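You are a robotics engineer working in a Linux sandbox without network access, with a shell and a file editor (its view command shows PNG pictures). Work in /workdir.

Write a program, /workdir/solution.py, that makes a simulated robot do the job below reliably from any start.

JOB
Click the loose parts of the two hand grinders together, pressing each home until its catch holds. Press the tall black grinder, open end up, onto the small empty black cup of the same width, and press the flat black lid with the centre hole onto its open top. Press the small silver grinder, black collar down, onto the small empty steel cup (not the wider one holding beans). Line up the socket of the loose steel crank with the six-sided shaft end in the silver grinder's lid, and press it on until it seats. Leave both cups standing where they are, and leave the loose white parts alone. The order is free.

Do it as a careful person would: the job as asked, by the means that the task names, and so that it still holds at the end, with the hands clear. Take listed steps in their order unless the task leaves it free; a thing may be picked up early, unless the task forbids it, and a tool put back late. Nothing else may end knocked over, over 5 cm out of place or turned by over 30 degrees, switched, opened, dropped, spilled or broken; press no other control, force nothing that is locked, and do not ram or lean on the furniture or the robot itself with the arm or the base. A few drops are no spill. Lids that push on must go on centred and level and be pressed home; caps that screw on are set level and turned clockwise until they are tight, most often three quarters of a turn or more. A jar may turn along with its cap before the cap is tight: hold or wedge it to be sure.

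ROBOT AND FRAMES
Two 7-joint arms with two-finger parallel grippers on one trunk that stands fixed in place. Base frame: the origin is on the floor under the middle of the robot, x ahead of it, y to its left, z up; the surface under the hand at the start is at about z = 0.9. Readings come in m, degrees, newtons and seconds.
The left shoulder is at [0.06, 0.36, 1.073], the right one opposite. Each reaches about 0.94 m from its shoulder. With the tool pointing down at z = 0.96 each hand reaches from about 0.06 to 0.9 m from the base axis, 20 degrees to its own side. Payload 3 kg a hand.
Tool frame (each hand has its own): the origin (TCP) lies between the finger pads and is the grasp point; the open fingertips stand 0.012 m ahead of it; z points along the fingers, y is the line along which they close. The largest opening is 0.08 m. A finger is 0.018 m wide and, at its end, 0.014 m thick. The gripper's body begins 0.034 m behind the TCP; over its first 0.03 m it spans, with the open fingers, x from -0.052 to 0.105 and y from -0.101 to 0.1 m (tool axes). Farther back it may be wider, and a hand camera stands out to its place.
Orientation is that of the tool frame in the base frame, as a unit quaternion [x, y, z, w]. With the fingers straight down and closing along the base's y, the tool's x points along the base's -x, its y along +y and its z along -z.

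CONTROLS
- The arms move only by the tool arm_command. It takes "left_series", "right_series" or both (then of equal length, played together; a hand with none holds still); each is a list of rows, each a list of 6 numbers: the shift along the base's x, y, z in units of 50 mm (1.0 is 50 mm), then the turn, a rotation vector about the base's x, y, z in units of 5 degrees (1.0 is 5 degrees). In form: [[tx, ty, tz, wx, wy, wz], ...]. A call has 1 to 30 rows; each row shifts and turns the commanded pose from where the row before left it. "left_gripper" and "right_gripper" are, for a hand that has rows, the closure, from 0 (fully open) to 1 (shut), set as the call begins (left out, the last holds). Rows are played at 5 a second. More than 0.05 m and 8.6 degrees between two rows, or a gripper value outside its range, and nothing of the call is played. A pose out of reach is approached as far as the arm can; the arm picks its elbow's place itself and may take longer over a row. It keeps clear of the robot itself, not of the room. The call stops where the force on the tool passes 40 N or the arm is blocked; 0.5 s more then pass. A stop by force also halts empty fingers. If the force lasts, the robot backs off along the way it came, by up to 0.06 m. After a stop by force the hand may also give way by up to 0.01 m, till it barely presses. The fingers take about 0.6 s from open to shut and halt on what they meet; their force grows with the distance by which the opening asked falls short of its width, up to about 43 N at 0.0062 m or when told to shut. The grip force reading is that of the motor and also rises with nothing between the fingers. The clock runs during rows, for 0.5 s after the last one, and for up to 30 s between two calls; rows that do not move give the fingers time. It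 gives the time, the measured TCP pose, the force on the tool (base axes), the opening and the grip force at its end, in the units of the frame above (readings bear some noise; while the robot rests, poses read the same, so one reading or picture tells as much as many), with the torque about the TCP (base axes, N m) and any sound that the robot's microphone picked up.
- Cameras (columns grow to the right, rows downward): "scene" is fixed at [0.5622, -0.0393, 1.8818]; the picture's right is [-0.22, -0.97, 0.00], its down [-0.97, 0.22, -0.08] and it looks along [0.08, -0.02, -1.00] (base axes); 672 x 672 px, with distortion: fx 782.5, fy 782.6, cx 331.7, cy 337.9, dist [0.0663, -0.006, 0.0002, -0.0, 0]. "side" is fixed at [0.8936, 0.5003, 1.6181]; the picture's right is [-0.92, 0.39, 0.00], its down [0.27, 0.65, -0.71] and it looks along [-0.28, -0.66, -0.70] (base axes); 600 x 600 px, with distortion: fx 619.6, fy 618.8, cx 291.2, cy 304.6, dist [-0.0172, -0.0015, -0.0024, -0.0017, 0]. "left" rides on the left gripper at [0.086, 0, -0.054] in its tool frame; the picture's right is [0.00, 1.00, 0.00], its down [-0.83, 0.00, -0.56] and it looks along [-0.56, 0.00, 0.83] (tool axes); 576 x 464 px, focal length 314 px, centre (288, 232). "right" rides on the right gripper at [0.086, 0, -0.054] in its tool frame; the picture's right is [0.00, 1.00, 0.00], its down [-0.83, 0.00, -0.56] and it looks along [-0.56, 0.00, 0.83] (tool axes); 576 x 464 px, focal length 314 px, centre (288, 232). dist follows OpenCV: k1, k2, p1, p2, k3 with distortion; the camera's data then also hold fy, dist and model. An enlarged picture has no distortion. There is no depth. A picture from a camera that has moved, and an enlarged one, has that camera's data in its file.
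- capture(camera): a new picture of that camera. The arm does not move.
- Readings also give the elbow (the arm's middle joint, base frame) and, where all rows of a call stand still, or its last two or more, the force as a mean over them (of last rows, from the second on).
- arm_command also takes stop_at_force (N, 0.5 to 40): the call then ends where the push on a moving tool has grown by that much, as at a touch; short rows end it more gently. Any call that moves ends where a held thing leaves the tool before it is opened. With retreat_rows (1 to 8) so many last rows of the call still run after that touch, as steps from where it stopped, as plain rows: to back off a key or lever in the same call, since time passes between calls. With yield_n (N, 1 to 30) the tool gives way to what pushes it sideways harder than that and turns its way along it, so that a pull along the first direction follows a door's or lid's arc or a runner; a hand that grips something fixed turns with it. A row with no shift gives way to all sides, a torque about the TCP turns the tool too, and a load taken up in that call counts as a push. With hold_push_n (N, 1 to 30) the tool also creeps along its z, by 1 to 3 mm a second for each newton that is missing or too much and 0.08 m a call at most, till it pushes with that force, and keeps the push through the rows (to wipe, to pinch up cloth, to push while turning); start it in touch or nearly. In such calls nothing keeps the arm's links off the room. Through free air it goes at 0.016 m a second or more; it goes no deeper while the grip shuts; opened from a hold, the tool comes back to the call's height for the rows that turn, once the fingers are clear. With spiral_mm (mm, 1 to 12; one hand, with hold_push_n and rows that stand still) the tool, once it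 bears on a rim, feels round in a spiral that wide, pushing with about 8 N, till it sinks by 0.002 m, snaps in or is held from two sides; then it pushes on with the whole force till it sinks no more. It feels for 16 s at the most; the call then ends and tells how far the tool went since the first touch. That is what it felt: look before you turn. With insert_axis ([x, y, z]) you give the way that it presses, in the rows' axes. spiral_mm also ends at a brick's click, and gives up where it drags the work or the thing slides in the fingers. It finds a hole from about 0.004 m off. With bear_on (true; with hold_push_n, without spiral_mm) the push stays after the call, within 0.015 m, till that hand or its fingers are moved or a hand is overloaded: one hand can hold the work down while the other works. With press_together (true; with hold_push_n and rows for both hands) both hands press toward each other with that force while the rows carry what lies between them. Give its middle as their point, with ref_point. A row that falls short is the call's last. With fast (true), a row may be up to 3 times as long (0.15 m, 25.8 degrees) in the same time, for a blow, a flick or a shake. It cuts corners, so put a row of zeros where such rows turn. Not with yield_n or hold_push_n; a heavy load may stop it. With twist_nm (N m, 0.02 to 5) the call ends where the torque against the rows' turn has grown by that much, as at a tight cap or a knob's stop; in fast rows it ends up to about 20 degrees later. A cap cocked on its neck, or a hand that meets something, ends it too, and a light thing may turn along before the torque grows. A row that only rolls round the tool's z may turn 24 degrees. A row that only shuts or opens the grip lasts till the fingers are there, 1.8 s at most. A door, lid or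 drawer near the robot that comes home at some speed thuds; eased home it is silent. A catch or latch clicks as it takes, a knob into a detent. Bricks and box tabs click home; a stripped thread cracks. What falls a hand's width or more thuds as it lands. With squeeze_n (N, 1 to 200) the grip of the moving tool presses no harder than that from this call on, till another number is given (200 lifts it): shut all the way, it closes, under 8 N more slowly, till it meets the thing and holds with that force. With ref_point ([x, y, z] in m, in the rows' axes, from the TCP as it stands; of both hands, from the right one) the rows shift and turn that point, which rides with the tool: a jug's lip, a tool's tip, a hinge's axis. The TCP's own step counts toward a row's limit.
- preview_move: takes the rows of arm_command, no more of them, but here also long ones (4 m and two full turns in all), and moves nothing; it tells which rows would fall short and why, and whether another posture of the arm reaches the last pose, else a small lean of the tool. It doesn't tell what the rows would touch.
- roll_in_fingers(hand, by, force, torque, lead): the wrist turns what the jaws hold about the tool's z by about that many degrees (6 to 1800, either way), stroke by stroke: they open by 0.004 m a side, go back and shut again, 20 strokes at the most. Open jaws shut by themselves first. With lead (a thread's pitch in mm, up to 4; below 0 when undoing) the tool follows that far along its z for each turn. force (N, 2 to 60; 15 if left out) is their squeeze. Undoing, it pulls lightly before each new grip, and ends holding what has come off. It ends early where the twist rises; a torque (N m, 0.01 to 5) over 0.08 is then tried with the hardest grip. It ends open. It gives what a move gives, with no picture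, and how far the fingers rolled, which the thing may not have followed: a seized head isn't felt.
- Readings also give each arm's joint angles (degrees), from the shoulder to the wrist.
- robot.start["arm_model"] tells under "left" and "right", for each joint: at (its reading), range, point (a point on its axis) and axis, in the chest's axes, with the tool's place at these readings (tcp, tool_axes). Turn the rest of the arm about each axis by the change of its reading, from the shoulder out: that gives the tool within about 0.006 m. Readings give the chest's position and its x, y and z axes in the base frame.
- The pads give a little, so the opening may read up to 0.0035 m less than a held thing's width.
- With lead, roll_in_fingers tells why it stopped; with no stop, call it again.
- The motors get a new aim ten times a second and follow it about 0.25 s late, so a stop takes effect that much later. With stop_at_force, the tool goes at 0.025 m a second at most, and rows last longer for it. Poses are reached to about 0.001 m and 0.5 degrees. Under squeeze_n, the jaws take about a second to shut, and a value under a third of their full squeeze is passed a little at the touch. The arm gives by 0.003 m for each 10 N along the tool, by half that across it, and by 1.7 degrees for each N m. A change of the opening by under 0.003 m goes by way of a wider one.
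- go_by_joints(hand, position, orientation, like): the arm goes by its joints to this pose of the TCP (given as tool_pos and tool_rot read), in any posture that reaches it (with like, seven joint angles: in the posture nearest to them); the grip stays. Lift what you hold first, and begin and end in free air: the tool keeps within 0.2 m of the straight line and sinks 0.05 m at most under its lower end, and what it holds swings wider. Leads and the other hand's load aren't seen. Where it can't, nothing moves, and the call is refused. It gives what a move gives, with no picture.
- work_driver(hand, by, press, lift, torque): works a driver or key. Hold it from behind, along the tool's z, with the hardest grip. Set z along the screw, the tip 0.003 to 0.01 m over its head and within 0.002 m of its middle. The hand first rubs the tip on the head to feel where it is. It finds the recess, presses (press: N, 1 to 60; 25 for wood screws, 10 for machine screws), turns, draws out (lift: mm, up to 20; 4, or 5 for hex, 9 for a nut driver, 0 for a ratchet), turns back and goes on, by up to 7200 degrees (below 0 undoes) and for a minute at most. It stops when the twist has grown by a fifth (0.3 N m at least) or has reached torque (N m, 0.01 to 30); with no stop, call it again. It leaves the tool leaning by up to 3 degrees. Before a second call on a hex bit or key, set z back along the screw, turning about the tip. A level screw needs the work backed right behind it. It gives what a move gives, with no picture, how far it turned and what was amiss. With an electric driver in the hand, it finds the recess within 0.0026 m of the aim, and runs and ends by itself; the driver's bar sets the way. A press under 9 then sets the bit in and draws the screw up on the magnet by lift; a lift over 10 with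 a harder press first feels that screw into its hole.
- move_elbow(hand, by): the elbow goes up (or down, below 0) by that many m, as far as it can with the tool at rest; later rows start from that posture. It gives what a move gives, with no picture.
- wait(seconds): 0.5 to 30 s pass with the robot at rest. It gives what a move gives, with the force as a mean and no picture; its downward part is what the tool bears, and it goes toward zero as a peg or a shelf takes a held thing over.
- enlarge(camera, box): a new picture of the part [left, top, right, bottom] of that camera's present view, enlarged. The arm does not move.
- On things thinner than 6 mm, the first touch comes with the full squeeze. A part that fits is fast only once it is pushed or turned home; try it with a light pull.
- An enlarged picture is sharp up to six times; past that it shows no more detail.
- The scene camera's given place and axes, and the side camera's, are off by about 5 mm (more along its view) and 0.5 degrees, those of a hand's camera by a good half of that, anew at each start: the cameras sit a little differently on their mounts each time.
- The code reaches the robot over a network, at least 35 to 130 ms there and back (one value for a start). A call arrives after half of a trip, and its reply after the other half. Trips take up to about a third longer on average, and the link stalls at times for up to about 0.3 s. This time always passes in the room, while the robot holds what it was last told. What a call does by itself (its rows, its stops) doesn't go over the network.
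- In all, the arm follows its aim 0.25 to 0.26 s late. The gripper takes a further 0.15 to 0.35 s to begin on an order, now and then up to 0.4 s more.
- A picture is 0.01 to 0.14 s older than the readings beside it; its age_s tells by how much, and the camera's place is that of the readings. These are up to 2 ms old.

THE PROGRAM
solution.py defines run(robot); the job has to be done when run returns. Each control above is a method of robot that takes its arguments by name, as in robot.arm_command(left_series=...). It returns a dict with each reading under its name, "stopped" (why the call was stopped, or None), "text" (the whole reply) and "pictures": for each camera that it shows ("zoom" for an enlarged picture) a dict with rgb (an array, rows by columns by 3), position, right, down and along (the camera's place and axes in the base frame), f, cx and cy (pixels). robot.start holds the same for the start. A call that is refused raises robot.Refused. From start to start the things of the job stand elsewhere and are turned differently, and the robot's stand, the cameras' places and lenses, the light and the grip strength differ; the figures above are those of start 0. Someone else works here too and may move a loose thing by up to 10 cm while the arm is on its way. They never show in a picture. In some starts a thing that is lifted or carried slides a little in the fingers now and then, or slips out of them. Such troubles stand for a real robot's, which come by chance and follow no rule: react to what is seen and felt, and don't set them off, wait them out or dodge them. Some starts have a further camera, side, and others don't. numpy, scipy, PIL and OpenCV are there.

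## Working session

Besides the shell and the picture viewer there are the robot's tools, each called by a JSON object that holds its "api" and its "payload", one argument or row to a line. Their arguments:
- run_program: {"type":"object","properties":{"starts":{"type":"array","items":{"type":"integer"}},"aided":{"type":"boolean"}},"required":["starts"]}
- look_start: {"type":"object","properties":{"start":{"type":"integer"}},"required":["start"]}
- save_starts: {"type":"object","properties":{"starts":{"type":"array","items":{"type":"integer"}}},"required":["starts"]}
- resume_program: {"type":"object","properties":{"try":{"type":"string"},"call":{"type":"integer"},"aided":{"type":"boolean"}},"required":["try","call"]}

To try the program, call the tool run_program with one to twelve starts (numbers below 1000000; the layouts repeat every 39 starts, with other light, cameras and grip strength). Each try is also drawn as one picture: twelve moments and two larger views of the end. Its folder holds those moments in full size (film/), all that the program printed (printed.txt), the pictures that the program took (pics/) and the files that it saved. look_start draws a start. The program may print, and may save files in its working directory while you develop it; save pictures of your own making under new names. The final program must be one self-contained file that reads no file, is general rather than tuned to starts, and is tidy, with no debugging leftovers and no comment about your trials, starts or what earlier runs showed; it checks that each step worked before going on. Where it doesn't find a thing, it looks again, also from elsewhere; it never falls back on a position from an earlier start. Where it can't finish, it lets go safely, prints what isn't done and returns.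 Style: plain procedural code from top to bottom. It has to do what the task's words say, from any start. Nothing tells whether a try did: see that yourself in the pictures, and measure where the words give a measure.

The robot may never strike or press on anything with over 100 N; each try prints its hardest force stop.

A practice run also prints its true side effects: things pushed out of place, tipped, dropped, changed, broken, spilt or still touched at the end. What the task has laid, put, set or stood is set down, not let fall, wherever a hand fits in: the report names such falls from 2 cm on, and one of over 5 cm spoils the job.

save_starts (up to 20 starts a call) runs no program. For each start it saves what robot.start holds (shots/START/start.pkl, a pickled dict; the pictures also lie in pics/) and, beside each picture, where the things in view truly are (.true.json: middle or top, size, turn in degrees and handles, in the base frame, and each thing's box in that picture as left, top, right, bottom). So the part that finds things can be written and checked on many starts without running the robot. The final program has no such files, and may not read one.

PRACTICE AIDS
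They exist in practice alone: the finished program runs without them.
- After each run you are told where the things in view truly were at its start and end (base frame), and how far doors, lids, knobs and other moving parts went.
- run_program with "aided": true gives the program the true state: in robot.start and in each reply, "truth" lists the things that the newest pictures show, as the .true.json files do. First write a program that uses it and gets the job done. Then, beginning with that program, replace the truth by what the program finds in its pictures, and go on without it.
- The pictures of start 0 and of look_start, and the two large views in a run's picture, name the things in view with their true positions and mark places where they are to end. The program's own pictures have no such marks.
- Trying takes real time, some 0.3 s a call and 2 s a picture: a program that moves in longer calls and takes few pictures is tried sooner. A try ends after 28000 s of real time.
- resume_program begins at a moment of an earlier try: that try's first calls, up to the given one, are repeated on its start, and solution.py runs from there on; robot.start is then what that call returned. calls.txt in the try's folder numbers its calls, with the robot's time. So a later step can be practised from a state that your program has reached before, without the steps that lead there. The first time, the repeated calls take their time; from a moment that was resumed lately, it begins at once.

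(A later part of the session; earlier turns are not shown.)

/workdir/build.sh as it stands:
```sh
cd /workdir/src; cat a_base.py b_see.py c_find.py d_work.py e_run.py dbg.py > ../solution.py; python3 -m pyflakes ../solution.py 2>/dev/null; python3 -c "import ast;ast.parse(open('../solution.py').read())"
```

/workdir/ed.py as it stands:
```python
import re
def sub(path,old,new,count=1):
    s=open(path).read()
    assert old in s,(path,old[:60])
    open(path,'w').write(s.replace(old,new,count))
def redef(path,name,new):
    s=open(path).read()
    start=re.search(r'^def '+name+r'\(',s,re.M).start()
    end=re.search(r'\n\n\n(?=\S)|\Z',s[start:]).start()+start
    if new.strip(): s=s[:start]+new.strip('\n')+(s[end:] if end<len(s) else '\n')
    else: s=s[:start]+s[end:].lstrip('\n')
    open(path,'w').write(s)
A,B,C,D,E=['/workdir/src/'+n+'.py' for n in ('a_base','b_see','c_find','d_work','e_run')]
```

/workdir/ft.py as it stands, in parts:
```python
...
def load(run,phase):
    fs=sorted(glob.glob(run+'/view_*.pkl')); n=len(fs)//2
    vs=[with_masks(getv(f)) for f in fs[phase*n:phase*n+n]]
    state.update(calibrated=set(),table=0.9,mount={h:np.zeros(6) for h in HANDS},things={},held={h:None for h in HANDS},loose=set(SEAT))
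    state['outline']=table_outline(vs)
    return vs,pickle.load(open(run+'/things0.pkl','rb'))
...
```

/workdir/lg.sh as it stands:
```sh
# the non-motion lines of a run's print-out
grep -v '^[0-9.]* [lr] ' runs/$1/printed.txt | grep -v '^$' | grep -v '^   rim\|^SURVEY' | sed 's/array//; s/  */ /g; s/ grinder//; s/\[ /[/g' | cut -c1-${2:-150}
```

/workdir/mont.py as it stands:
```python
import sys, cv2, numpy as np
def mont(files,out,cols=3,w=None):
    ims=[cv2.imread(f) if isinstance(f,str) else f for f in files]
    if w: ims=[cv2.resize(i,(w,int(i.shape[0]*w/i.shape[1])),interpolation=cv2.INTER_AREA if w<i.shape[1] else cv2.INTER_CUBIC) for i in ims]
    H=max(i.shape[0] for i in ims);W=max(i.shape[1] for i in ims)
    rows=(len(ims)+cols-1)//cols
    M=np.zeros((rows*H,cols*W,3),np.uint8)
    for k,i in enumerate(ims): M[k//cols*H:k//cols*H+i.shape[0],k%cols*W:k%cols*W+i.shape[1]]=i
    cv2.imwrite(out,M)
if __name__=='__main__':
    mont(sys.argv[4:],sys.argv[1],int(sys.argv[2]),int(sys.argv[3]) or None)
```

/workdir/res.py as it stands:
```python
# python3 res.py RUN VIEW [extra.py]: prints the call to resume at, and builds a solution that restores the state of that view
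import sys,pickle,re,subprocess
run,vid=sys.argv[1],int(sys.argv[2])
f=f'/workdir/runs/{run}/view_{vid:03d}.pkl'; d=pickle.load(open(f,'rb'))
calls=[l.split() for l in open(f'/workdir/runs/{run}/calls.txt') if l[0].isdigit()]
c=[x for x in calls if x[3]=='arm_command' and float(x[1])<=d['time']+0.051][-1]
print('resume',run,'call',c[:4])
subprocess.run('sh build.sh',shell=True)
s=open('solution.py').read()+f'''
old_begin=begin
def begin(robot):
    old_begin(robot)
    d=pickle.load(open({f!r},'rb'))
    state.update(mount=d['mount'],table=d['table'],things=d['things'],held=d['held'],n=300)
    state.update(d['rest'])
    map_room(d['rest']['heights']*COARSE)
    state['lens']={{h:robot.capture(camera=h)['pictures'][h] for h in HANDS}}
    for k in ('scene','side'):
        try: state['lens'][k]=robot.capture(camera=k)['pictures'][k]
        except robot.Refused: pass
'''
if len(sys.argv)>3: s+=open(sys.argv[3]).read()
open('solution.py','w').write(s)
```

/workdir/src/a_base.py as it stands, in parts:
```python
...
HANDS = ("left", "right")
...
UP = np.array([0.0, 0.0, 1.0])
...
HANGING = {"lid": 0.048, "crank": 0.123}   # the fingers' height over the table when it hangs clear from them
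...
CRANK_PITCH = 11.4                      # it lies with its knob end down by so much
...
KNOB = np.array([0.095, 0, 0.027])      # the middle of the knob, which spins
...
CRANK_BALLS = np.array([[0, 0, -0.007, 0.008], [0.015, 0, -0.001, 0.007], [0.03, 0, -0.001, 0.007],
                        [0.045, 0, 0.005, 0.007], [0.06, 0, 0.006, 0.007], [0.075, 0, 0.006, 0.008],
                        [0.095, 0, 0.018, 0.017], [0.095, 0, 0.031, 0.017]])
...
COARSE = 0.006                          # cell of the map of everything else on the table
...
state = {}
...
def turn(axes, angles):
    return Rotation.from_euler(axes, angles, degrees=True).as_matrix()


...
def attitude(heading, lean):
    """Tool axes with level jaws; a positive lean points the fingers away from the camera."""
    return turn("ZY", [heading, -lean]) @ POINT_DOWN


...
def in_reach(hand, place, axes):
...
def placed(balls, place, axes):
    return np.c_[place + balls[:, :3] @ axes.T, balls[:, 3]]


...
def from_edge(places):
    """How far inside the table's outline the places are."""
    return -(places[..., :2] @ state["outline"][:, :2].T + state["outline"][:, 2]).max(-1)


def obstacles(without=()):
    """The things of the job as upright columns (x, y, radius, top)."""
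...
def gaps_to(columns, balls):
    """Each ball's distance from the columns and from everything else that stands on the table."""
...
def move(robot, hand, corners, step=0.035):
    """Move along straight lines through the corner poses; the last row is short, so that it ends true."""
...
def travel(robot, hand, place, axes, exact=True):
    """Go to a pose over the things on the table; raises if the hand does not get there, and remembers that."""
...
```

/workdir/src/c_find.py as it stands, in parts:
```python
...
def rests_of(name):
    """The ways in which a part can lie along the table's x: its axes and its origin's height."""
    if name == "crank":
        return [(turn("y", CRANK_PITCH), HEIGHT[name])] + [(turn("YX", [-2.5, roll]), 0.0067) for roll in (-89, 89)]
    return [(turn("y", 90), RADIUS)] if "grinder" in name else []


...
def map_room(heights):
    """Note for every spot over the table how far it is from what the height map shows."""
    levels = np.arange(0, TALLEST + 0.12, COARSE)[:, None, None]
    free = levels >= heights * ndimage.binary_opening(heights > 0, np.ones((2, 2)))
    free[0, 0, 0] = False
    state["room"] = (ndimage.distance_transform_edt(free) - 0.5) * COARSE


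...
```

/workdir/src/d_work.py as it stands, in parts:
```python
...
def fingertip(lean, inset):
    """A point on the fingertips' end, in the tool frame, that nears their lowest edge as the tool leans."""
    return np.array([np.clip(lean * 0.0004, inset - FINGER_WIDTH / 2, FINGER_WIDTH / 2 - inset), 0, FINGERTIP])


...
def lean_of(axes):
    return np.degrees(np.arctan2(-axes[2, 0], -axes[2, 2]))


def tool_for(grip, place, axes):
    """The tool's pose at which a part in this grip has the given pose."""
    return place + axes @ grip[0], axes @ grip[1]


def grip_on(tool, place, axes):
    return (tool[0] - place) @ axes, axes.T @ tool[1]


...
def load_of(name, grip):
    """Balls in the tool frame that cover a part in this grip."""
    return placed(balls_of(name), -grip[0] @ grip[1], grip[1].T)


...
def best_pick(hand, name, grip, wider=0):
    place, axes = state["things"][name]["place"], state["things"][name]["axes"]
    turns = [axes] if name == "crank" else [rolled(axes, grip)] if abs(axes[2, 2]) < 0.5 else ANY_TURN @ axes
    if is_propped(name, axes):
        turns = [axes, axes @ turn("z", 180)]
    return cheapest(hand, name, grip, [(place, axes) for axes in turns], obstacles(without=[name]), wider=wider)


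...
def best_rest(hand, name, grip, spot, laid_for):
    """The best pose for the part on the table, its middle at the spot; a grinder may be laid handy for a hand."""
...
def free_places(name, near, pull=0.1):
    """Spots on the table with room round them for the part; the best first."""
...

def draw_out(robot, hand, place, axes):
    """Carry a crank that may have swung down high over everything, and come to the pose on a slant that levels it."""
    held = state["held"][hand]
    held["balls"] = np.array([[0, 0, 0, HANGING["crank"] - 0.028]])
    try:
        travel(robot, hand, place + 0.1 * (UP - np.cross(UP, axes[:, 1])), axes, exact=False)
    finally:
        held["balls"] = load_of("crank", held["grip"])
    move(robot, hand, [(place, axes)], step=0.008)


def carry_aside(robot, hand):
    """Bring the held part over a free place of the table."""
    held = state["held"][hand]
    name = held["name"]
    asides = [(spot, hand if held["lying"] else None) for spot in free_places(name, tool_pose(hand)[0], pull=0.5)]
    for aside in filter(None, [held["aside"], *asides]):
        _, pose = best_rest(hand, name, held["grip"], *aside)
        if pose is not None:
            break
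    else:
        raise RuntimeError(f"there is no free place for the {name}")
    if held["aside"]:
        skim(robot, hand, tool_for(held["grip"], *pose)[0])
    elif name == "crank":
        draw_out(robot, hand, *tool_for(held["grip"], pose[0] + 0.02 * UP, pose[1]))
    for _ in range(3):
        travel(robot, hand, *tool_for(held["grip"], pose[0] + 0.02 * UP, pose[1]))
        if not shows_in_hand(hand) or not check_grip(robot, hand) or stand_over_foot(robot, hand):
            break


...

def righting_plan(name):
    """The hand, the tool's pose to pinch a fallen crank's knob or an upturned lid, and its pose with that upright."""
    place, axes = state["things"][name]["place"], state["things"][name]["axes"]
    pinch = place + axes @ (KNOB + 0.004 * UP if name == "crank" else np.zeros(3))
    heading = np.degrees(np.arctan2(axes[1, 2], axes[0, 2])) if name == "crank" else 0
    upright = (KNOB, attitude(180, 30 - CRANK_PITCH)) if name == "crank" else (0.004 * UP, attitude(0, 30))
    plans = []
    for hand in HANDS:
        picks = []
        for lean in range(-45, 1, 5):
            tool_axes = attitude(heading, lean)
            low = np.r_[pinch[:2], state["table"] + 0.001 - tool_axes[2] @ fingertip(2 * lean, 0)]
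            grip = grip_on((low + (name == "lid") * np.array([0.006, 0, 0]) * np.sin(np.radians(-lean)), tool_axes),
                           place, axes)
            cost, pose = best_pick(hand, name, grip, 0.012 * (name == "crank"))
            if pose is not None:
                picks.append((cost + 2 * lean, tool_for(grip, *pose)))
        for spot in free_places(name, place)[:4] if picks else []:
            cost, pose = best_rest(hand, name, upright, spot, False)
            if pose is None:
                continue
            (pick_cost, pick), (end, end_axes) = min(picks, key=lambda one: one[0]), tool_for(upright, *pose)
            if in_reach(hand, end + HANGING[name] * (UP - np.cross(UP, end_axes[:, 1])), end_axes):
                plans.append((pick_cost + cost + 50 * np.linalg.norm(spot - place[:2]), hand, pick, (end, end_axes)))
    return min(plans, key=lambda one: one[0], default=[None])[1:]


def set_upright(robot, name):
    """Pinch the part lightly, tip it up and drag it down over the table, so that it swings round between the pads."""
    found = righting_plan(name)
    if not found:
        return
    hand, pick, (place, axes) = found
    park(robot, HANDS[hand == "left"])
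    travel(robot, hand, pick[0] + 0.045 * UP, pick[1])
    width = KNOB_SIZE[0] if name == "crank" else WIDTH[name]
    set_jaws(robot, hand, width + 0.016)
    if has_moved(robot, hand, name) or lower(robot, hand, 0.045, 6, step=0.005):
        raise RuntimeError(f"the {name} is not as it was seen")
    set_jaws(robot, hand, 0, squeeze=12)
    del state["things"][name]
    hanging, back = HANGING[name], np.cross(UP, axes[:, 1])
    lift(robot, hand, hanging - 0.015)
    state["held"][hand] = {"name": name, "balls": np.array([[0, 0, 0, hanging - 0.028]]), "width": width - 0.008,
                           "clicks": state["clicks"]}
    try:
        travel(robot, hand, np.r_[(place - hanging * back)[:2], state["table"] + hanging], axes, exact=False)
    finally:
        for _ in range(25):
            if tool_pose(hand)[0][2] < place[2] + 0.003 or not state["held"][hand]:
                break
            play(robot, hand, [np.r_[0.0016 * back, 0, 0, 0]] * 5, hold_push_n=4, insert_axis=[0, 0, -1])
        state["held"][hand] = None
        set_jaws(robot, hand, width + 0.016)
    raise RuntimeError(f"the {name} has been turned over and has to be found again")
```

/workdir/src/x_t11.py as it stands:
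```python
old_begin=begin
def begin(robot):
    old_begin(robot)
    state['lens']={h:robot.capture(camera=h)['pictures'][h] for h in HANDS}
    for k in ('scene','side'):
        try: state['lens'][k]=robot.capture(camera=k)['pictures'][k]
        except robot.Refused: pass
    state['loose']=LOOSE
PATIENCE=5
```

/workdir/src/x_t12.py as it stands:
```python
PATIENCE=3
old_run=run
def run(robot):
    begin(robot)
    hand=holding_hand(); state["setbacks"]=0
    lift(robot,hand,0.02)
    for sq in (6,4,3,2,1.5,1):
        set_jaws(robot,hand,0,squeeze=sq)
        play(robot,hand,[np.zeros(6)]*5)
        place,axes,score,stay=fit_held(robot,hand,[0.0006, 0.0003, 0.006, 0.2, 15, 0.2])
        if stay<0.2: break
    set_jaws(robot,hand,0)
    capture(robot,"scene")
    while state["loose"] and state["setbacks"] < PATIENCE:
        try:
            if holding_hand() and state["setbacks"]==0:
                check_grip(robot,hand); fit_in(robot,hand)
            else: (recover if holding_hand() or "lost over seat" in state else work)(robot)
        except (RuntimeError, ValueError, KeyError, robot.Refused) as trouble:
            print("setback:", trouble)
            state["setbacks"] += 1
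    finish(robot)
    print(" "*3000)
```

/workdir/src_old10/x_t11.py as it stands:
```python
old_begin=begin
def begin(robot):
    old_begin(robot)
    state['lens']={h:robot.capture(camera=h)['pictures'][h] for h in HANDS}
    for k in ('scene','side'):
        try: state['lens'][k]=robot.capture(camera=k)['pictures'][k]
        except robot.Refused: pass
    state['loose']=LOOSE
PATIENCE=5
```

View /workdir/v/a.png

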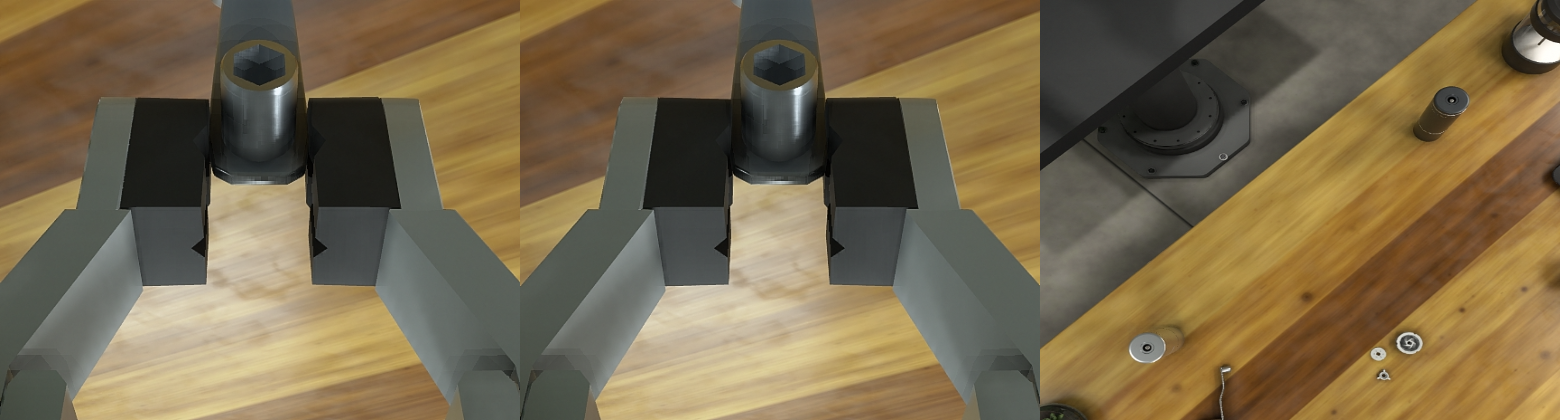

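```bash
cd /workdir; cat src/c_find.py; cat sweep.py | head -60; cat hem.py | head -40
```

```text
# ---------------------------------------------------------------- searching the table

def lay(view, image, cells):
    """What the image shows at each cell of a grid; zero where it is out of view."""
    return cv2.remap(image, np.clip(project(view, cells), -9, 9999).astype(np.float32), None, cv2.INTER_LINEAR)


def disc(radius):
    reach = np.arange(-int(radius), int(radius) + 1)
    return (np.hypot(*np.meshgrid(reach, reach)) <= radius).astype(np.uint8)


def slack(view):
    """How far from its true place a thing on the table may show in the view."""
    return 0.011 if view["hand"] is None else 0.0015 if view["hand"] in state["calibrated"] else 0.0045


def with_masks(view):
    """Add to a view where the fingers leave it free, where it shows bare wood, and its shade against the wood."""
    rows, columns = view["wood"].shape
    view["free"] = np.ones((rows, columns), np.float32)
    if view["hand"]:
        view["free"][round(0.69 * rows):, np.abs(np.arange(columns) - view["cx"]) > 0.19 * columns] = 0
    if "hidden" in view:
        view["free"][round(0.69 * rows):] = view["free"][pixels_of(view, view["hidden"])] = 0
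    wood = view["wood"] * view["free"] > 0.35
    if wood.mean() < 0.02:
        return None
    view["bare"] = view["free"] * (view["wood"] > 0.55 * np.median(view["wood"][wood]))
    view["shade"] = view["light"] / np.median(view["light"][wood])
    return view


def table_outline(views):
    """The sides of the table's top as far as it has been seen, as rows (outward normal, offset)."""
    wide = (np.subtract(AREA[0], 0.2), np.add(AREA[1], 0.4))
    cells = level_grid(*wide, state["table"], COARSE)
    bare, free = (sum(lay(view, view[mask], cells) for view in views) for mask in ("bare", "free"))
    wood = ndimage.binary_opening((bare > 0.6 * free) & (bare > 1.5), disc(3))
    return ConvexHull(cells[wood][:, :2]).equations


def ring_map(views, height):
    """Per cell of the plane at that height: how well a round top shows there, and how bright it is."""
    offsets = np.arange(-RADIUS - FINE, RADIUS + 1.5 * FINE, FINE)
    offsets = (offsets - offsets.mean()) + 1j * (offsets - offsets.mean())[:, None]
    ring = np.exp(-((np.abs(offsets) - RADIUS + 0.0005) / FINE) ** 2)
    kernel = -ring / ring.sum() * np.exp(2j * np.angle(offsets))
    inside = disc(0.75 * RADIUS / FINE).astype(np.float32)
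    cells = level_grid(*AREA, state["table"] + height, FINE)
    score, shade, count = 0, 0, 0
    for view in views:
        seen = lay(view, np.dstack([view["edges"], view["shade"], view["free"]]), cells)
        field = seen[..., 0] + 1j * seen[..., 1]
        along_y, along_x = np.gradient((project(view, cells) @ [1, 1j]).astype(np.complex64))
        across = np.conj(1j * np.sqrt(field))
        field = -np.abs(field) * np.exp(2j * np.arctan2((across * along_y).real, (across * along_x).real))
        fit = cv2.filter2D(field.real, -1, kernel.real) + cv2.filter2D(field.imag, -1, kernel.imag)
        shows = cv2.filter2D(seen[..., 3], -1, inside / inside.sum()) > 0.95
        score = score + shows * cv2.dilate(fit, disc(slack(view) / FINE))
        shade = shade + shows * cv2.filter2D(seen[..., 2], -1, inside / inside.sum())
        count = count + shows
    return cv2.GaussianBlur(score / (count + 1), (0, 0), 1), shade / np.maximum(count, 1)


def hidden_spots(views):
    """The spots over the table through which no view sees bare wood, as far as they rest on the table."""
    masks = [cv2.erode(np.dstack([view["bare"], view["free"]]), disc(1 + 400 * slack(view))) for view in views]
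    heights = state["table"] + np.arange(COARSE / 2, TALLEST, COARSE)
    spots, hidden = np.array([level_grid(*AREA, height, COARSE) for height in heights]), [False]
    for cells in spots:
        bare, seen = np.sum([lay(view, mask, cells) * over_table(view, cells)[..., None]
                             for view, mask in zip(views, masks)], 0).transpose(2, 0, 1)
        hidden.append((bare < 0.2 * seen + 0.1) & ((seen > 1.5) | hidden[-1]))
    hidden = np.array(hidden[1:])
    low = hidden & (spots[..., 2] < state["table"] + 0.06)
    hidden &= ndimage.binary_dilation(low.any(0), disc(0.02 / COARSE))
    return spots[ndimage.binary_propagation(low, mask=low | ndimage.binary_opening(hidden, np.ones((1, 3, 3))))]


def over_table(view, spots):
    """Whether the view has the table behind the spots."""
    eye = camera_of(view)[0]
    return from_edge(eye + (spots - eye) * (eye[2] - state["table"]) / (eye[2] - spots[..., 2:])) > 0.01


def pixels_of(view, balls):
    """Where in the view the balls show."""
    mask, eye = np.zeros(view["wood"].shape, np.uint8), camera_of(view)[0]
    for ball in balls:
        radius = 1.3 * (ball[3] + slack(view)) * view["f"] / np.linalg.norm(ball[:3] - eye)
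        cv2.circle(mask, np.clip(project(view, ball[:3]), -999, 9999).astype(int).tolist(), round(radius), 1, -1)
    return mask > 0


def height_map(views):
    """How high things stand on each cell: at most as high as is hidden, and about as high as the views prove.

    What hides the wood on a line of sight is at least as high as the lowest hidden spot on that line.
    """
    spots = hidden_spots(views)
    known = [ball for name, thing in state["things"].items()
             for ball in placed(balls_of(name), thing["place"], thing["axes"])]
    heights, proven = spots[:, 2] - state["table"], np.zeros(len(spots))
    for view in views:
        size = np.array(view["bare"].shape) - 1
        pixels = tuple(np.clip(project(view, spots)[:, ::-1].round(), 0, size).astype(int).T)
        lowest = np.full(view["bare"].shape, TALLEST, np.float32)
        np.minimum.at(lowest, pixels, heights)
        thing = cv2.erode(view["free"] - view["bare"], disc(2), borderValue=0) * ~pixels_of(view, known)
        proven = np.maximum(proven, (cv2.erode(lowest, disc(5)) * thing)[pixels] * over_table(view, spots))
    most, least = np.zeros((2, *level_grid(*AREA, 0, COARSE).shape[:2]), np.float32)
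    cells = tuple(((spots[:, :2] - AREA[0]) / COARSE).round().astype(int).T[::-1])
    np.maximum.at(most, cells, heights + COARSE / 2)
    np.maximum.at(least, cells, proven)
    return np.minimum(most, 1.4 * cv2.dilate(least, disc(0.03 / COARSE)) + 0.025)


def unexplained(heights):
    """The height map without the things whose places are known; what towers over one may be a missing grinder."""
    columns, cells = obstacles(), level_grid(*AREA, 0, COARSE)
    aside = np.linalg.norm(cells[..., None, :2] - columns[:, :2], axis=3) - columns[:, 2]
    above = state["table"] + heights[..., None] - columns[:, 3]
    missing = bool({"black grinder", "silver grinder"} - state["things"].keys())
    return heights * ((aside > 0.012) | (missing & (above > 0.05))).all(2)


def rests_of(name):
    """The ways in which a part can lie along the table's x: its axes and its origin's height."""
    if name == "crank":
        return [(turn("y", CRANK_PITCH), HEIGHT[name])] + [(turn("YX", [-2.5, roll]), 0.0067) for roll in (-89, 89)]
    return [(turn("y", 90), RADIUS)] if "grinder" in name else []


def footprint_matches(name, covered):
    """The poses of rest at which the part's footprint best matches the covered cells of the table; the best first."""
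    offsets, matches = level_grid([-25 * COARSE] * 2, [25.5 * COARSE] * 2, 0, COARSE), []
    for rest, height in rests_of(name):
        cells = level_grid(*AREA, state["table"] + height, COARSE)
        for axes in [turn("z", heading) @ rest for heading in range(0, 360, 6)]:
            balls = placed(balls_of(name), np.zeros(3), axes)
            aside = (np.linalg.norm(offsets[..., None, :2] - balls[:, :2], axis=3) - balls[:, 3]).min(2)
            inside, around = aside < 0.002, np.abs(aside - 0.016) < 0.008
            match = cv2.filter2D(covered, -1, inside / inside.sum() - around / around.sum())
            for row, column in np.argwhere((match > 0.35) & (match == cv2.dilate(match, disc(4)))):
                matches.append((match[row, column], cells[row, column], axes))
    poses = []
    for _, place, axes in sorted(matches, key=lambda match: -match[0]):
        if all(np.linalg.norm(place - other[0]) > 0.04 or angle_between(axes, other[1]) > 40 for other in poses):
            poses.append((place, axes))
    return poses


def find_lying(robot, name, heights):
    """Look closely at the likeliest patches of the height map till the part is found lying or leaning on one."""
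    guesses, groups = footprint_matches(name, (heights > 0).astype(np.float32)), []
    guesses = [guess for guess in guesses if min(np.linalg.norm(guess[0] - SHOULDER[hand]) for hand in HANDS) < 1]
    while guesses and len(groups) < 3:
        middles = np.array([place + axes @ middle_of(name) for place, axes in guesses])
        near = np.linalg.norm(middles - middles[0], axis=1) < 0.04
        groups.append((middles[0], [guesses[index] for index in np.flatnonzero(near)[:8]]))
        guesses = [guesses[index] for index in np.flatnonzero(~near)]
    bulk = cv2.GaussianBlur(heights * ndimage.binary_opening(heights > 0, disc(2)), (0, 0), 2)
    if "grinder" in name and bulk.any():
        peak = level_grid(*AREA, state["table"] + bulk.max() / 2, COARSE).reshape(-1, 3)[bulk.argmax()]
        groups.insert(0 if bulk.max() > 0.085 else 3, (peak, leaning_poses(name, peak)))
    for middle, poses in groups:
        hand = HANDS[int(middle[1] < 0)]
        park(robot, HANDS[hand == "left"])
        calibrate(robot, hand)
        if viewpoints(hand, middle, 0.05) and measure_lying(robot, hand, name, poses, bearing(hand, middle)):
            return


def find_top(views, name, earlier):
    """Find the thing's round top and note its place, and that of all that is joined to it."""
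    score, shade = ring_map(views, standing_height(name))
    cells = level_grid(*AREA, state["table"] + standing_height(name), FINE)
    score[(shade < SHADE[name][0]) | (shade > SHADE[name][1])] *= 0.5
    for other, thing in state["things"].items():
        score[np.linalg.norm((cells - thing["place"])[..., :2], axis=2) < 0.04 * (other != "crank")] = 0
    if earlier.get(name) and name not in state["loose"]:   # it stands where it stood, unless it shows clearly elsewhere
        near = np.linalg.norm((cells - earlier[name]["place"])[..., :2], axis=2) < 0.004
        score[near] = np.maximum(score[near] + 0.12, 0.35)
    ranked = score.copy()
    for other, place in state["doubts"]:
        ranked[np.linalg.norm(cells - place, axis=2) < 0.02 * (other == name)] *= 0.8
    best = np.unravel_index(np.argmax(ranked * (score > 0.3)), score.shape)
    print("   found", name, cells[best].round(3), score[best].round(2), shade[best].round(2))  #DBG
    if score[best] <= 0.3:
        return
    for part in stack_of(name):
        thing = earlier.get(part)
        if not thing or np.linalg.norm(thing["place"][:2] - cells[best][:2]) > 0.008 or thing["axes"][2, 2] < 0.5:
            thing = {"place": np.r_[cells[best][:2], state["table"] + standing_height(part)],
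                     "axes": thing["axes"] if thing and part == "crank" else np.eye(3)}
        state["things"][part] = thing


def stack_of(name):
    """The thing and all that is joined to it."""
    stack = {name}
    for part in 2 * list(SEAT.keys() - state["loose"]):
        if stack & {part, SEAT[part]}:
            stack |= {part, SEAT[part]}
    return stack


def map_room(heights):
    """Note for every spot over the table how far it is from what the height map shows."""
    levels = np.arange(0, TALLEST + 0.12, COARSE)[:, None, None]
    free = levels >= heights * ndimage.binary_opening(heights > 0, np.ones((2, 2)))
    free[0, 0, 0] = False
    state["room"] = (ndimage.distance_transform_edt(free) - 0.5) * COARSE


def look_from(robot, hand, poses):
    views = []
    for place, axes in poses:
        place = place + 0.01 * whim() * state["random"].uniform(-1, 1, 3) * [1, 1, 0]
        travel(robot, hand, within_reach(hand, place, axes), axes, exact=False)
        views.append(capture(robot, hand))
    return views


def survey(robot):
    """Find the things of the job, however they lie, and map what else stands on the table."""
    for hand in HANDS:
        if np.linalg.norm(tool_pose(hand)[0][:2] - SHOULDER[hand][:2]) > 0.34:
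            rise(robot, hand)
    for hand in HANDS:
        park(robot, hand)
    views = [capture(robot, camera) for camera in state["lens"] if camera not in HANDS]
    for hand, side in zip(HANDS, (1, -1)):
        set_jaws(robot, hand, 0.08)
        poses = [(np.array([x, side * y, state["table"] + 0.345]), attitude(side * heading, lean))
                 for x, y, heading, lean in LOOKOUTS]
        views += look_from(robot, hand, poses)
        park(robot, hand)
    views = [view for view in map(with_masks, views) if view]
    state["outline"] = table_outline(views)
    earlier, state["things"] = state["things"], {}
    for name in bare_tops():
        find_top(views, name, earlier)
    heights = unexplained(height_map(views))
    map_room(heights)
    for name in ("black grinder", "silver grinder", "crank"):
        if name in state["loose"] and name not in state["things"]:
            find_lying(robot, name, heights * ~state["clutter"])
            heights = unexplained(heights)
            map_room(heights)
    if len(state["things"]) == len(HEIGHT):
        state["clutter"] = heights > 0


def follow_seat(robot, hand):
    """Look for the seat of the held part round its last place; say whether it was found."""
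    name = SEAT[state["held"][hand]["name"]]
    rise(robot, hand)
    place = np.r_[tool_pose(hand)[0][:2], state["table"] + TALLEST + 0.06]
    axes = attitude(tool_angles(hand, *tool_pose(hand))[0], -10)
    sides = (-0.17, -0.1, 0.1, 0.17) if "cup" in name else (-0.07, 0, 0.07)
    views = look_from(robot, hand, [(place + axes @ [0, side, 0], axes) for side in sides])
    for view in views:
        view["hidden"] = placed(state["held"][hand]["balls"], *view["tool"])
    earlier = {part: state["things"].pop(part, None) for part in stack_of(name)}
    find_top([view for view in map(with_masks, views) if view], name, earlier)
    return name in state["things"]
import os; os.environ['OMP_NUM_THREADS']='1'; os.environ['OPENBLAS_NUM_THREADS']='1'
from dv import *
import time,copy,re
seed=int(sys.argv[1]); rng=np.random.default_rng(seed)
def first_state(run):
    for f in sorted(glob.glob(run+'/view_*.pkl'))[10:40]:
        d=pickle.load(open(f,'rb'))
        if len(d['things'])==6 and len(d['rest']['loose'])==4 and d['rest']['clutter'].any(): return d
runs={}
for r in sorted(glob.glob('runs/0[34]*')):
    if os.path.exists(r+'/view_030.pkl'): runs[int(r.split('start')[1])%39]=r
S={k:first_state(r) for k,r in runs.items()}; S={k:d for k,d in S.items() if d}
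print(sorted(S),flush=True)
t0=time.time()
while time.time()-t0<float(sys.argv[2]):
    k=rng.choice(sorted(S)); d=copy.deepcopy({a:S[k][a] for a in ('things','rest','table')})
    state.update(d['rest']); state.update(table=d['table'],things=d['things'],held=dict.fromkeys(HANDS),random=rng,setbacks=0,unreached=[])
    map_room(d['rest']['heights']*COARSE)
    cup=rng.choice(['black cup','steel cup']); a=rng.uniform(0,2*np.pi); p=state['things'][cup]['place']+rng.uniform(.05,.1)*np.array([np.cos(a),np.sin(a),0])
    gap=gaps_to(obstacles(without=[cup]),np.array([[p[0],p[1],state['table']+0.005,RADIUS]]))[0]
    if gap<0.004 or from_edge(p)<0.03: continue
    reach=min(np.linalg.norm((p-s)[:2]) for s in SHOULDER.values())
    if gap>0.06 and reach<0.82: continue
    state['things'][cup]['place']=p; out=[]; t=time.time()
    try:
        for _ in range(9):
            if not state['loose']: break
            c=next_choice(); n=c['name']; out.append(f"{n[:5]}{'*' if c['aside'] else ''} {c['cost']:.0f}")
            state['things'][n]=dict(zip(('place','axes'),c['put']))
            if n!='crank' and c['put'][1][2,2]>.5: state['things'][n]['axes']=np.eye(3)
            if not c['aside']: state['loose'].remove(n)
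    except RuntimeError as e: out.append('FAIL')
    print('OK ' if not state['loose'] else 'BAD',k,cup,p[:2].round(3),f'gap {gap:.3f} reach {reach:.3f}',' | '.join(out),round(time.time()-t),flush=True)
import sys,time,numpy as np
import importlib.util
spec=importlib.util.spec_from_file_location('s','/workdir/solution.py'); s=importlib.util.module_from_spec(spec); spec.loader.exec_module(s)
globals().update({k:v for k,v in vars(s).items() if not k.startswith('__')})
def base():
    shape=level_grid(*AREA,0,COARSE).shape[:2]
    state.update(table=0.9,things={},loose=set(SEAT),held=dict.fromkeys(HANDS),unreached=[],setbacks=0,random=np.random.default_rng(0))
    map_room(np.zeros(shape))
def arm_grips(xs,leans,heads=(0,)):
    return [(np.array([x,0,np.interp(x,CRANK_SIDE[:,0],CRANK_SIDE[:,2])-0.0055])-attitude(h,l)@fingertip(l,0.002),attitude(h,l)) for x in xs for l in leans for h in heads]
if __name__=='__main__':
  base()
  for top in (0.052,0.136,0.161):
    print('top',top,' .=head grip  a=arm grip  r=reverse arm grip  #=none')
    c=np.array([0.56,-0.177,0.9152]); A_=turn('ZY',[90,11.4])
    for dx in np.arange(0.13,0.025,-0.01):
        row=''
        for dy in np.arange(0.2,-0.13,-0.01):
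            state['things']={'crank':{'place':c,'axes':A_},'steel cup':{'place':np.array([c[0]+dx,c[1]+dy,0.9+top]),'axes':np.eye(3)}}
            b=placed(CRANK_BALLS,c,A_)
            if (np.linalg.norm(b[:,:2]-state['things']['steel cup']['place'][:2],axis=1)-b[:,3]).min()<RADIUS+0.003: row+=' '; continue
            ok=lambda gs:any(best_pick(h,'crank',g)[1] is not None for h in HANDS for g in gs)
            row+='.' if ok(grips_of('crank',None)) else 'a' if ok(arm_grips([0.065],range(0,21,5))) else 'r' if ok(arm_grips([0.065],range(-20,1,5),[180])) else '#'
        print(f'{dx:.2f}',row)
```

```bash
cd /workdir; python3 - <<'E'
from ed import *
redef(D,'draw_out','''def draw_out(robot, hand, place, axes):
    """Carry a crank that may have swung down high over everything, and bring it down on an arc round its knob."""
    held, ahead = state["held"][hand], np.cross(axes[:, 1], UP)
    arc = [(place + 0.105 * (np.cos(angle) * UP + (1 - np.sin(angle)) * ahead), axes)
           for angle in np.radians(np.arange(0, 81, 10))]
    held["balls"] = np.array([[0, 0, 0, HANGING["crank"] - 0.028]])
    try:
        travel(robot, hand, *arc[0], exact=False)
    finally:
        held["balls"] = load_of("crank", held["grip"])
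    move(robot, hand, arc[1:], step=0.005)
''')
sub(D,'''draw_out(robot, hand, *tool_for(held["grip"], pose[0] + 0.02 * UP, pose[1]))''','''draw_out(robot, hand, *tool_for(held["grip"], *pose))''')
redef(D,'righting_plan','''def righting_plan(name):
    """The hand, the tool's pose to pinch a fallen crank's knob or an upturned lid, and its pose with that upright."""
    place, axes = state["things"][name]["place"], state["things"][name]["axes"]
    pinch = place + axes @ (KNOB + 0.004 * UP if name == "crank" else np.zeros(3))
    heading = np.degrees(np.arctan2(axes[1, 2], axes[0, 2])) if name == "crank" else 0
    plans = []
    for hand, roll in [(hand, roll) for hand in HANDS for roll in ((0, 180) if name == "crank" else (0,))]:
        upright = (KNOB, attitude(180, 30 - CRANK_PITCH)) if name == "crank" else (0.004 * UP, attitude(0, 30))
        upright, picks = (upright[0], upright[1] @ turn("z", roll)), []
        for lean in range(-45, 1, 5):
            tool_axes = attitude(heading, lean)
            low = np.r_[pinch[:2], state["table"] + 0.001 - tool_axes[2] @ fingertip(2 * lean, 0)]
            low[0] += (name == "lid") * 0.006 * np.sin(np.radians(-lean))
            grip = grip_on((low, tool_axes @ turn("z", roll)), place, axes)
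            cost, pose = best_pick(hand, name, grip, 0.012 * (name == "crank"))
            if pose is not None:
                picks.append((cost + 2 * lean, tool_for(grip, *pose)))
        for spot in free_places(name, place)[:4] if picks else []:
            cost, pose = best_rest(hand, name, upright, spot, False)
            if pose is None:
                continue
            (pick_cost, pick), (end, end_axes) = min(picks, key=lambda one: one[0]), tool_for(upright, *pose)
            if in_reach(hand, end + HANGING[name] * (UP + pointing(end_axes)), end_axes):
                plans.append((pick_cost + cost + 50 * np.linalg.norm(spot - place[:2]), hand, pick, (end, end_axes)))
    return min(plans, key=lambda one: one[0], default=[None])[1:]
''')
sub(D,'''def righting_plan(name):''','''def pointing(axes):
    """The level direction in which a leaning tool's fingers point."""
    return np.r_[axes[:2, 2], 0] / np.linalg.norm(axes[:2, 2])


def righting_plan(name):''')
sub(D,'''hanging, back = HANGING[name], np.cross(UP, axes[:, 1])''','''hanging, back = HANGING[name], -pointing(axes)''')
E
cat > sw3.py <<'E'
import os; os.environ['OMP_NUM_THREADS']='1'; os.environ['OPENBLAS_NUM_THREADS']='1'
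from dv import *
import time,copy,re
seed=int(sys.argv[1]); rng=np.random.default_rng(seed)
def crank_state(run):
    for f in sorted(glob.glob(run+'/view_*.pkl'))[40:]:
        d=pickle.load(open(f,'rb'))
        if len(d['things'])==6 and d['rest']['loose']=={'crank'} and d['rest']['clutter'].any(): return d
if not os.path.exists('crankstates.pkl'):
    runs={}
    for r in sorted(glob.glob('runs/0[34]*')):
        if os.path.exists(r+'/view_050.pkl'): runs[int(r.split('start')[1])%39]=r
    S={k:crank_state(r) for k,r in runs.items()}; S={k:{a:d[a] for a in ('things','rest','table')} for k,d in S.items() if d}
    pickle.dump(S,open('crankstates.pkl','wb'))
S=pickle.load(open('crankstates.pkl','rb'))
t0=time.time()
while time.time()-t0<float(sys.argv[2]):
    k=rng.choice(sorted(S)); d=copy.deepcopy(S[k])
    state.update(d['rest']); state.update(table=d['table'],things=d['things'],held=dict.fromkeys(HANDS),random=rng,setbacks=0,unreached=[])
    map_room(d['rest']['heights']*COARSE)
    a,b=state['things']['crank']['place'],state['things']['silver grinder']['place']
    p=a+rng.uniform(0,1)*(b-a)+rng.normal(0,0.05,3)
    rest,h=rests_of('crank')[rng.integers(1,3)]; A_=turn('z',rng.uniform(0,360))@rest
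    p[2]=state['table']+h
    balls=placed(CRANK_BALLS,p,A_)
    if gaps_to(obstacles(without=['crank']),balls).min()<0.001 or from_edge(balls[:,:3]).min()<0.0: continue
    state['things']['crank']={'place':p,'axes':A_}
    f=righting_plan('crank')
    kn=p+A_@KNOB
    print('OK ' if f else 'BAD', 'flip' if f and lean_of(f[2][1])<0 else 'norm', round(lean_of(f[1][1])) if f else 0,k,kn[:2].round(3),'dist',np.linalg.norm((kn-b)[:2]).round(3),np.linalg.norm((p-b)[:2]).round(3),flush=True)
E
nproc; python3 sw3.py 0 1; for i in 1 2 3; do python3 sw3.py $i 100 > sw3_$i.txt & done; wait; cat sw3_?.txt | awk '{print $1,$2}' | sort | uniq -c; cat sw3_?.txt | awk '$1=="OK"{print $2,$3}' | sort | uniq -c; grep -h BAD sw3_?.txt | head -40
```

```text
2
OK  flip 20 24 [ 0.759 -0.291] dist 0.087 0.104
BAD norm 0 7 [ 0.737 -0.282] dist 0.117 0.071
OK  flip 25 9 [ 0.621 -0.089] dist 0.072 0.055
     74 BAD norm
    273 OK flip
     50 OK norm
     19 flip 0
     11 flip 10
      3 flip 15
    218 flip 20
     12 flip 25
      6 flip 30
      4 flip 5
      4 norm -10
      2 norm -15
      4 norm -20
      6 norm -25
      9 norm -30
      3 norm -35
      3 norm -40
      3 norm -45
      7 norm -5
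      9 norm 0
BAD norm 0 13 [ 0.669 -0.097] dist 0.064 0.072
BAD norm 0 18 [ 0.692 -0.184] dist 0.082 0.082
BAD norm 0 22 [0.729 0.036] dist 0.125 0.1
BAD norm 0 25 [ 0.576 -0.337] dist 0.051 0.096
BAD norm 0 7 [ 0.598 -0.222] dist 0.055 0.14
BAD norm 0 2 [ 0.95  -0.176] dist 0.153 0.067
BAD norm 0 15 [0.561 0.004] dist 0.07 0.109
BAD norm 0 23 [ 0.836 -0.117] dist 0.153 0.163
BAD norm 0 0 [ 0.873 -0.157] dist 0.194 0.125
BAD norm 0 17 [ 0.836 -0.101] dist 0.087 0.105
BAD norm 0 1 [ 0.611 -0.399] dist 0.104 0.075
BAD norm 0 27 [0.927 0.121] dist 0.11 0.037
BAD norm 0 9 [ 0.702 -0.124] dist 0.071 0.126
BAD norm 0 0 [0.66  0.096] dist 0.144 0.053
BAD norm 0 27 [0.918 0.073] dist 0.087 0.048
BAD norm 0 23 [ 0.833 -0.162] dist 0.198 0.1
BAD norm 0 8 [ 0.729 -0.293] dist 0.073 0.162
BAD norm 0 23 [0.772 0.056] dist 0.061 0.071
BAD norm 0 13 [ 0.624 -0.08 ] dist 0.11 0.052
BAD norm 0 4 [ 0.981 -0.19 ] dist 0.13 0.046
BAD norm 0 22 [0.891 0.054] dist 0.099 0.068
BAD norm 0 11 [ 0.71  -0.246] dist 0.102 0.071
BAD norm 0 23 [0.76  0.023] dist 0.071 0.075
BAD norm 0 6 [ 0.52  -0.185] dist 0.125 0.055
BAD norm 0 17 [ 0.723 -0.117] dist 0.074 0.166
BAD norm 0 26 [ 0.798 -0.062] dist 0.161 0.118
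BAD norm 0 27 [0.783 0.08 ] dist 0.051 0.12
BAD norm 0 1 [ 0.644 -0.332] dist 0.055 0.096
BAD norm 0 25 [ 0.611 -0.401] dist 0.093 0.094
BAD norm 0 26 [ 0.72  -0.075] dist 0.128 0.042
BAD norm 0 21 [ 0.886 -0.324] dist 0.067 0.047
BAD norm 0 27 [0.969 0.076] dist 0.138 0.059
BAD norm 0 13 [ 0.681 -0.086] dist 0.052 0.124
BAD norm 0 23 [ 0.807 -0.047] dist 0.086 0.184
BAD norm 0 18 [ 0.591 -0.182] dist 0.046 0.144
BAD norm 0 6 [ 0.712 -0.185] dist 0.093 0.081
BAD norm 0 22 [ 0.79  -0.134] dist 0.116 0.161
BAD norm 0 3 [ 0.634 -0.401] dist 0.091 0.06
BAD norm 0 23 [ 0.833 -0.085] dist 0.121 0.149
BAD norm 0 13 [ 0.816 -0.102] dist 0.084 0.036
```

```bash
cd /workdir; python3 - <<'E'
from ed import *
sub(D,'''picks.append((cost + 2 * lean, tool_for(grip, *pose)))''','''picks.append((cost + 2 * lean + roll, tool_for(grip, *pose)))''')
E
for i in 1 2; do python3 sw3.py $i 40 > sw3_$i.txt & done; wait; cat sw3_[12].txt | awk '{print $1,$2}' | sort | uniq -c; python3 res.py 055_start97 59 src/x_t12.py
```

```text
     37 BAD norm
     20 OK flip
    136 OK norm
resume 055_start97 call ['189', '420.8', 's', 'arm_command']
```

{"api": "resume_program", "payload": {
  "try": "055_start97",
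  "call": 189
}}

```text
start 97: the program ran to its end; ended at 627 s after 95 calls; force stops 0; side effects: none; picture: runs/060_start97/film.png
truly, at the start (base frame, m): tall grinder catch cup middle [0.641, 0.172, 0.926], turned -112.0 degrees; tall coffee grinder middle [0.76, -0.04, 0.973], turned 90.0 degrees; small grinder catch cup middle [0.637, -0.391, 0.926], turned -179.0 degrees; small grinder hex drive middle [0.74, -0.3, 0.998], turned 90.0 degrees; plunger middle [0.649, 0.405, 1.023], turned 110.0 degrees; small grinder crank handle middle [0.61, -0.181, 0.902], turned 90.0 degrees; small grinder crank knob middle [0.61, -0.13, 0.923], turned to -0.0 degrees (shut 0.0, open 360.0); small grinder lid middle [0.74, -0.3, 1.0], turned 90.0 degrees; tall grinder lid middle [0.72, 0.23, 0.906], turned 90.0 degrees; small coffee grinder middle [0.74, -0.3, 0.961], turned 90.0 degrees; coffee press middle [0.64, 0.43, 0.986], turned 110.0 degrees; tall grinder shaft middle [0.76, -0.04, 0.957], turned to -0.0 degrees (shut 0.0, open 360.0); tall grinder ring burr middle [0.76, -0.04, 0.918], turned 90.0 degrees; tall grinder cone burr middle [0.76, -0.04, 0.918], turned 90.0 degrees
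truly, at the end (base frame, m): tall grinder catch cup middle [0.64, 0.172, 0.926], turned -112.0 degrees; tall coffee grinder middle [0.64, 0.172, 1.002], turned 114.0 degrees; small grinder catch cup middle [0.637, -0.391, 0.926], turned -179.0 degrees; small grinder hex drive middle [0.637, -0.391, 1.027], turned 90.0 degrees; plunger middle [0.649, 0.405, 1.023], turned 110.0 degrees; small grinder lid middle [0.637, -0.391, 1.03], turned 90.0 degrees; small grinder crank handle middle [0.68, -0.414, 1.037], turned -29.0 degrees; small coffee grinder middle [0.637, -0.391, 0.99], turned 90.0 degrees; tall grinder lid middle [0.64, 0.172, 1.055], turned 90.0 degrees; coffee press middle [0.64, 0.43, 0.986], turned 110.0 degrees; small grinder crank knob middle [0.721, -0.436, 1.067], turned to 21.5 degrees (shut 0.0, open 360.0)
truly, parts that move: small grinder crank knob turns from 0 (shut) to 360 (open) degrees: -0 at the start, -0 to 21.7 on the way, 21.5 at the end; tall grinder shaft turns from 0 (shut) to 360 (open) degrees: -0 at the start, -0 to -0 on the way, -0 at the end
```

```bash
cd /workdir; sh lg.sh 060_start97 | head -30; awk '$2>436 && $2<452' runs/059_start97/calls.txt; sh build.sh; sed "s/LOOSE/{'crank'}/" src/x_t11.py >> solution.py
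```

```text
 grip crank 301 tip [3.37 -0.8 -2.37] turn [0.1 -12.6 -0.3] 0.19 -0.05 []
 grip crank 303 tip [3.41 -0.73 -2.36] turn [0.2 -13.2 -0. ] 0.2 -0.04 []
 grip crank 304 tip [-3.22 0.06 -0.86] turn [-0. 11.7 -0.5] 0.65 0.17 []
SLID
 grip crank 305 tip [0.19 -0. -0.33] turn [0.1 1.5 -0.1] 0.6 0.58 []
setback: the crank cannot be brought to its seat in this grip
 found lid [0.642 0.172 1.061] 0.47 0.7
 found silver [0.638 -0.39 1.036] 0.55 1.31
 lying crank 316 [739.41 -369.9 915.36] (np.float64(-35.7), [-0.2, 0.0, 0.98]) 0.73 [0.72 0.71 0.71 0.26 0.26 0.24 0.22]
PLAN crank right 0 3 3 None
 top silver [637.12 -390.69 1035.35 23.3 ] 0.083
 shaft -29.9 0.72 []
 lying crank 320 [739.79 -370.05 915.36] (np.float64(-35.9), [-0.2, 0.0, 0.98]) 0.66 [0.66 0.64 0.59]
 again crank 322 [0.58 -0.35 -1.94] 0.0 0.64 0.45
 grip crank 323 tip [0.19 0.24 -0.44] turn [0. 0.1 0. ] 0.6 0.29 []
 grip crank 324 tip [0. -0. 0.] turn [0. 0. 0.] 0.69 0.69 []
 again silver 325 [-0.14 0.23 0. ] 0.0 0.79 0.51
FEEL crank [-0. -0. 0.] [0.6 0. 3.1]
PRESS 8 [639.7 -391.6 1048.6] 0
LEFT crank [0.8 0.1 3.1]
PRESS 12 [637.4 -390.5 1052.6] 1
HOME crank [0.3 0.2 1. ] True
the crank has clicked onto the silver
DONE crank
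 
202 437.4 s arm_command
203 440.9 s arm_command
204 443.1 s arm_command
205 446.7 s arm_command
206 450.3 s arm_command
207 450.4 s capture
208 450.6 s capture
```

{"api": "resume_program", "payload": {
  "try": "059_start97",
  "call": 205
}}

```text
start 97: the program ran to its end; ended at 846 s after 180 calls; force stops 0; side effects: none; picture: runs/061_start97/film.png
truly, at the start (base frame, m): tall grinder catch cup middle [0.641, 0.172, 0.926], turned -112.0 degrees; tall coffee grinder middle [0.76, -0.04, 0.973], turned 90.0 degrees; small grinder catch cup middle [0.637, -0.391, 0.926], turned -179.0 degrees; small grinder hex drive middle [0.74, -0.3, 0.998], turned 90.0 degrees; plunger middle [0.649, 0.405, 1.023], turned 110.0 degrees; small grinder crank handle middle [0.61, -0.181, 0.902], turned 90.0 degrees; small grinder crank knob middle [0.61, -0.13, 0.923], turned to -0.0 degrees (shut 0.0, open 360.0); small grinder lid middle [0.74, -0.3, 1.0], turned 90.0 degrees; tall grinder lid middle [0.72, 0.23, 0.906], turned 90.0 degrees; small coffee grinder middle [0.74, -0.3, 0.961], turned 90.0 degrees; coffee press middle [0.64, 0.43, 0.986], turned 110.0 degrees; tall grinder shaft middle [0.76, -0.04, 0.957], turned to -0.0 degrees (shut 0.0, open 360.0); tall grinder ring burr middle [0.76, -0.04, 0.918], turned 90.0 degrees; tall grinder cone burr middle [0.76, -0.04, 0.918], turned 90.0 degrees
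truly, at the end (base frame, m): tall grinder catch cup middle [0.64, 0.172, 0.926], turned -112.0 degrees; tall coffee grinder middle [0.64, 0.172, 1.002], turned 114.0 degrees; small grinder catch cup middle [0.637, -0.391, 0.926], turned -179.0 degrees; small grinder hex drive middle [0.637, -0.391, 1.027], turned 90.0 degrees; plunger middle [0.649, 0.405, 1.023], turned 110.0 degrees; small grinder lid middle [0.637, -0.391, 1.03], turned 90.0 degrees; small grinder crank handle middle [0.679, -0.366, 1.037], turned 31.0 degrees; small coffee grinder middle [0.637, -0.391, 0.99], turned 90.0 degrees; tall grinder lid middle [0.64, 0.172, 1.055], turned 90.0 degrees; small grinder crank knob middle [0.719, -0.342, 1.067], turned to -122.0 degrees (shut 0.0, open 360.0); coffee press middle [0.64, 0.43, 0.986], turned 110.0 degrees
truly, parts that move: small grinder crank knob turns from 0 (shut) to 360 (open) degrees: -0 at the start, -123.5 to -0 on the way, -122 at the end; tall grinder shaft turns from 0 (shut) to 360 (open) degrees: -0 at the start, -0 to -0 on the way, -0 at the end; small grinder shaft turns from 0 (shut) to 360 (open) degrees: -0 at the start, -0 to -0 on the way, -0 at the end
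```

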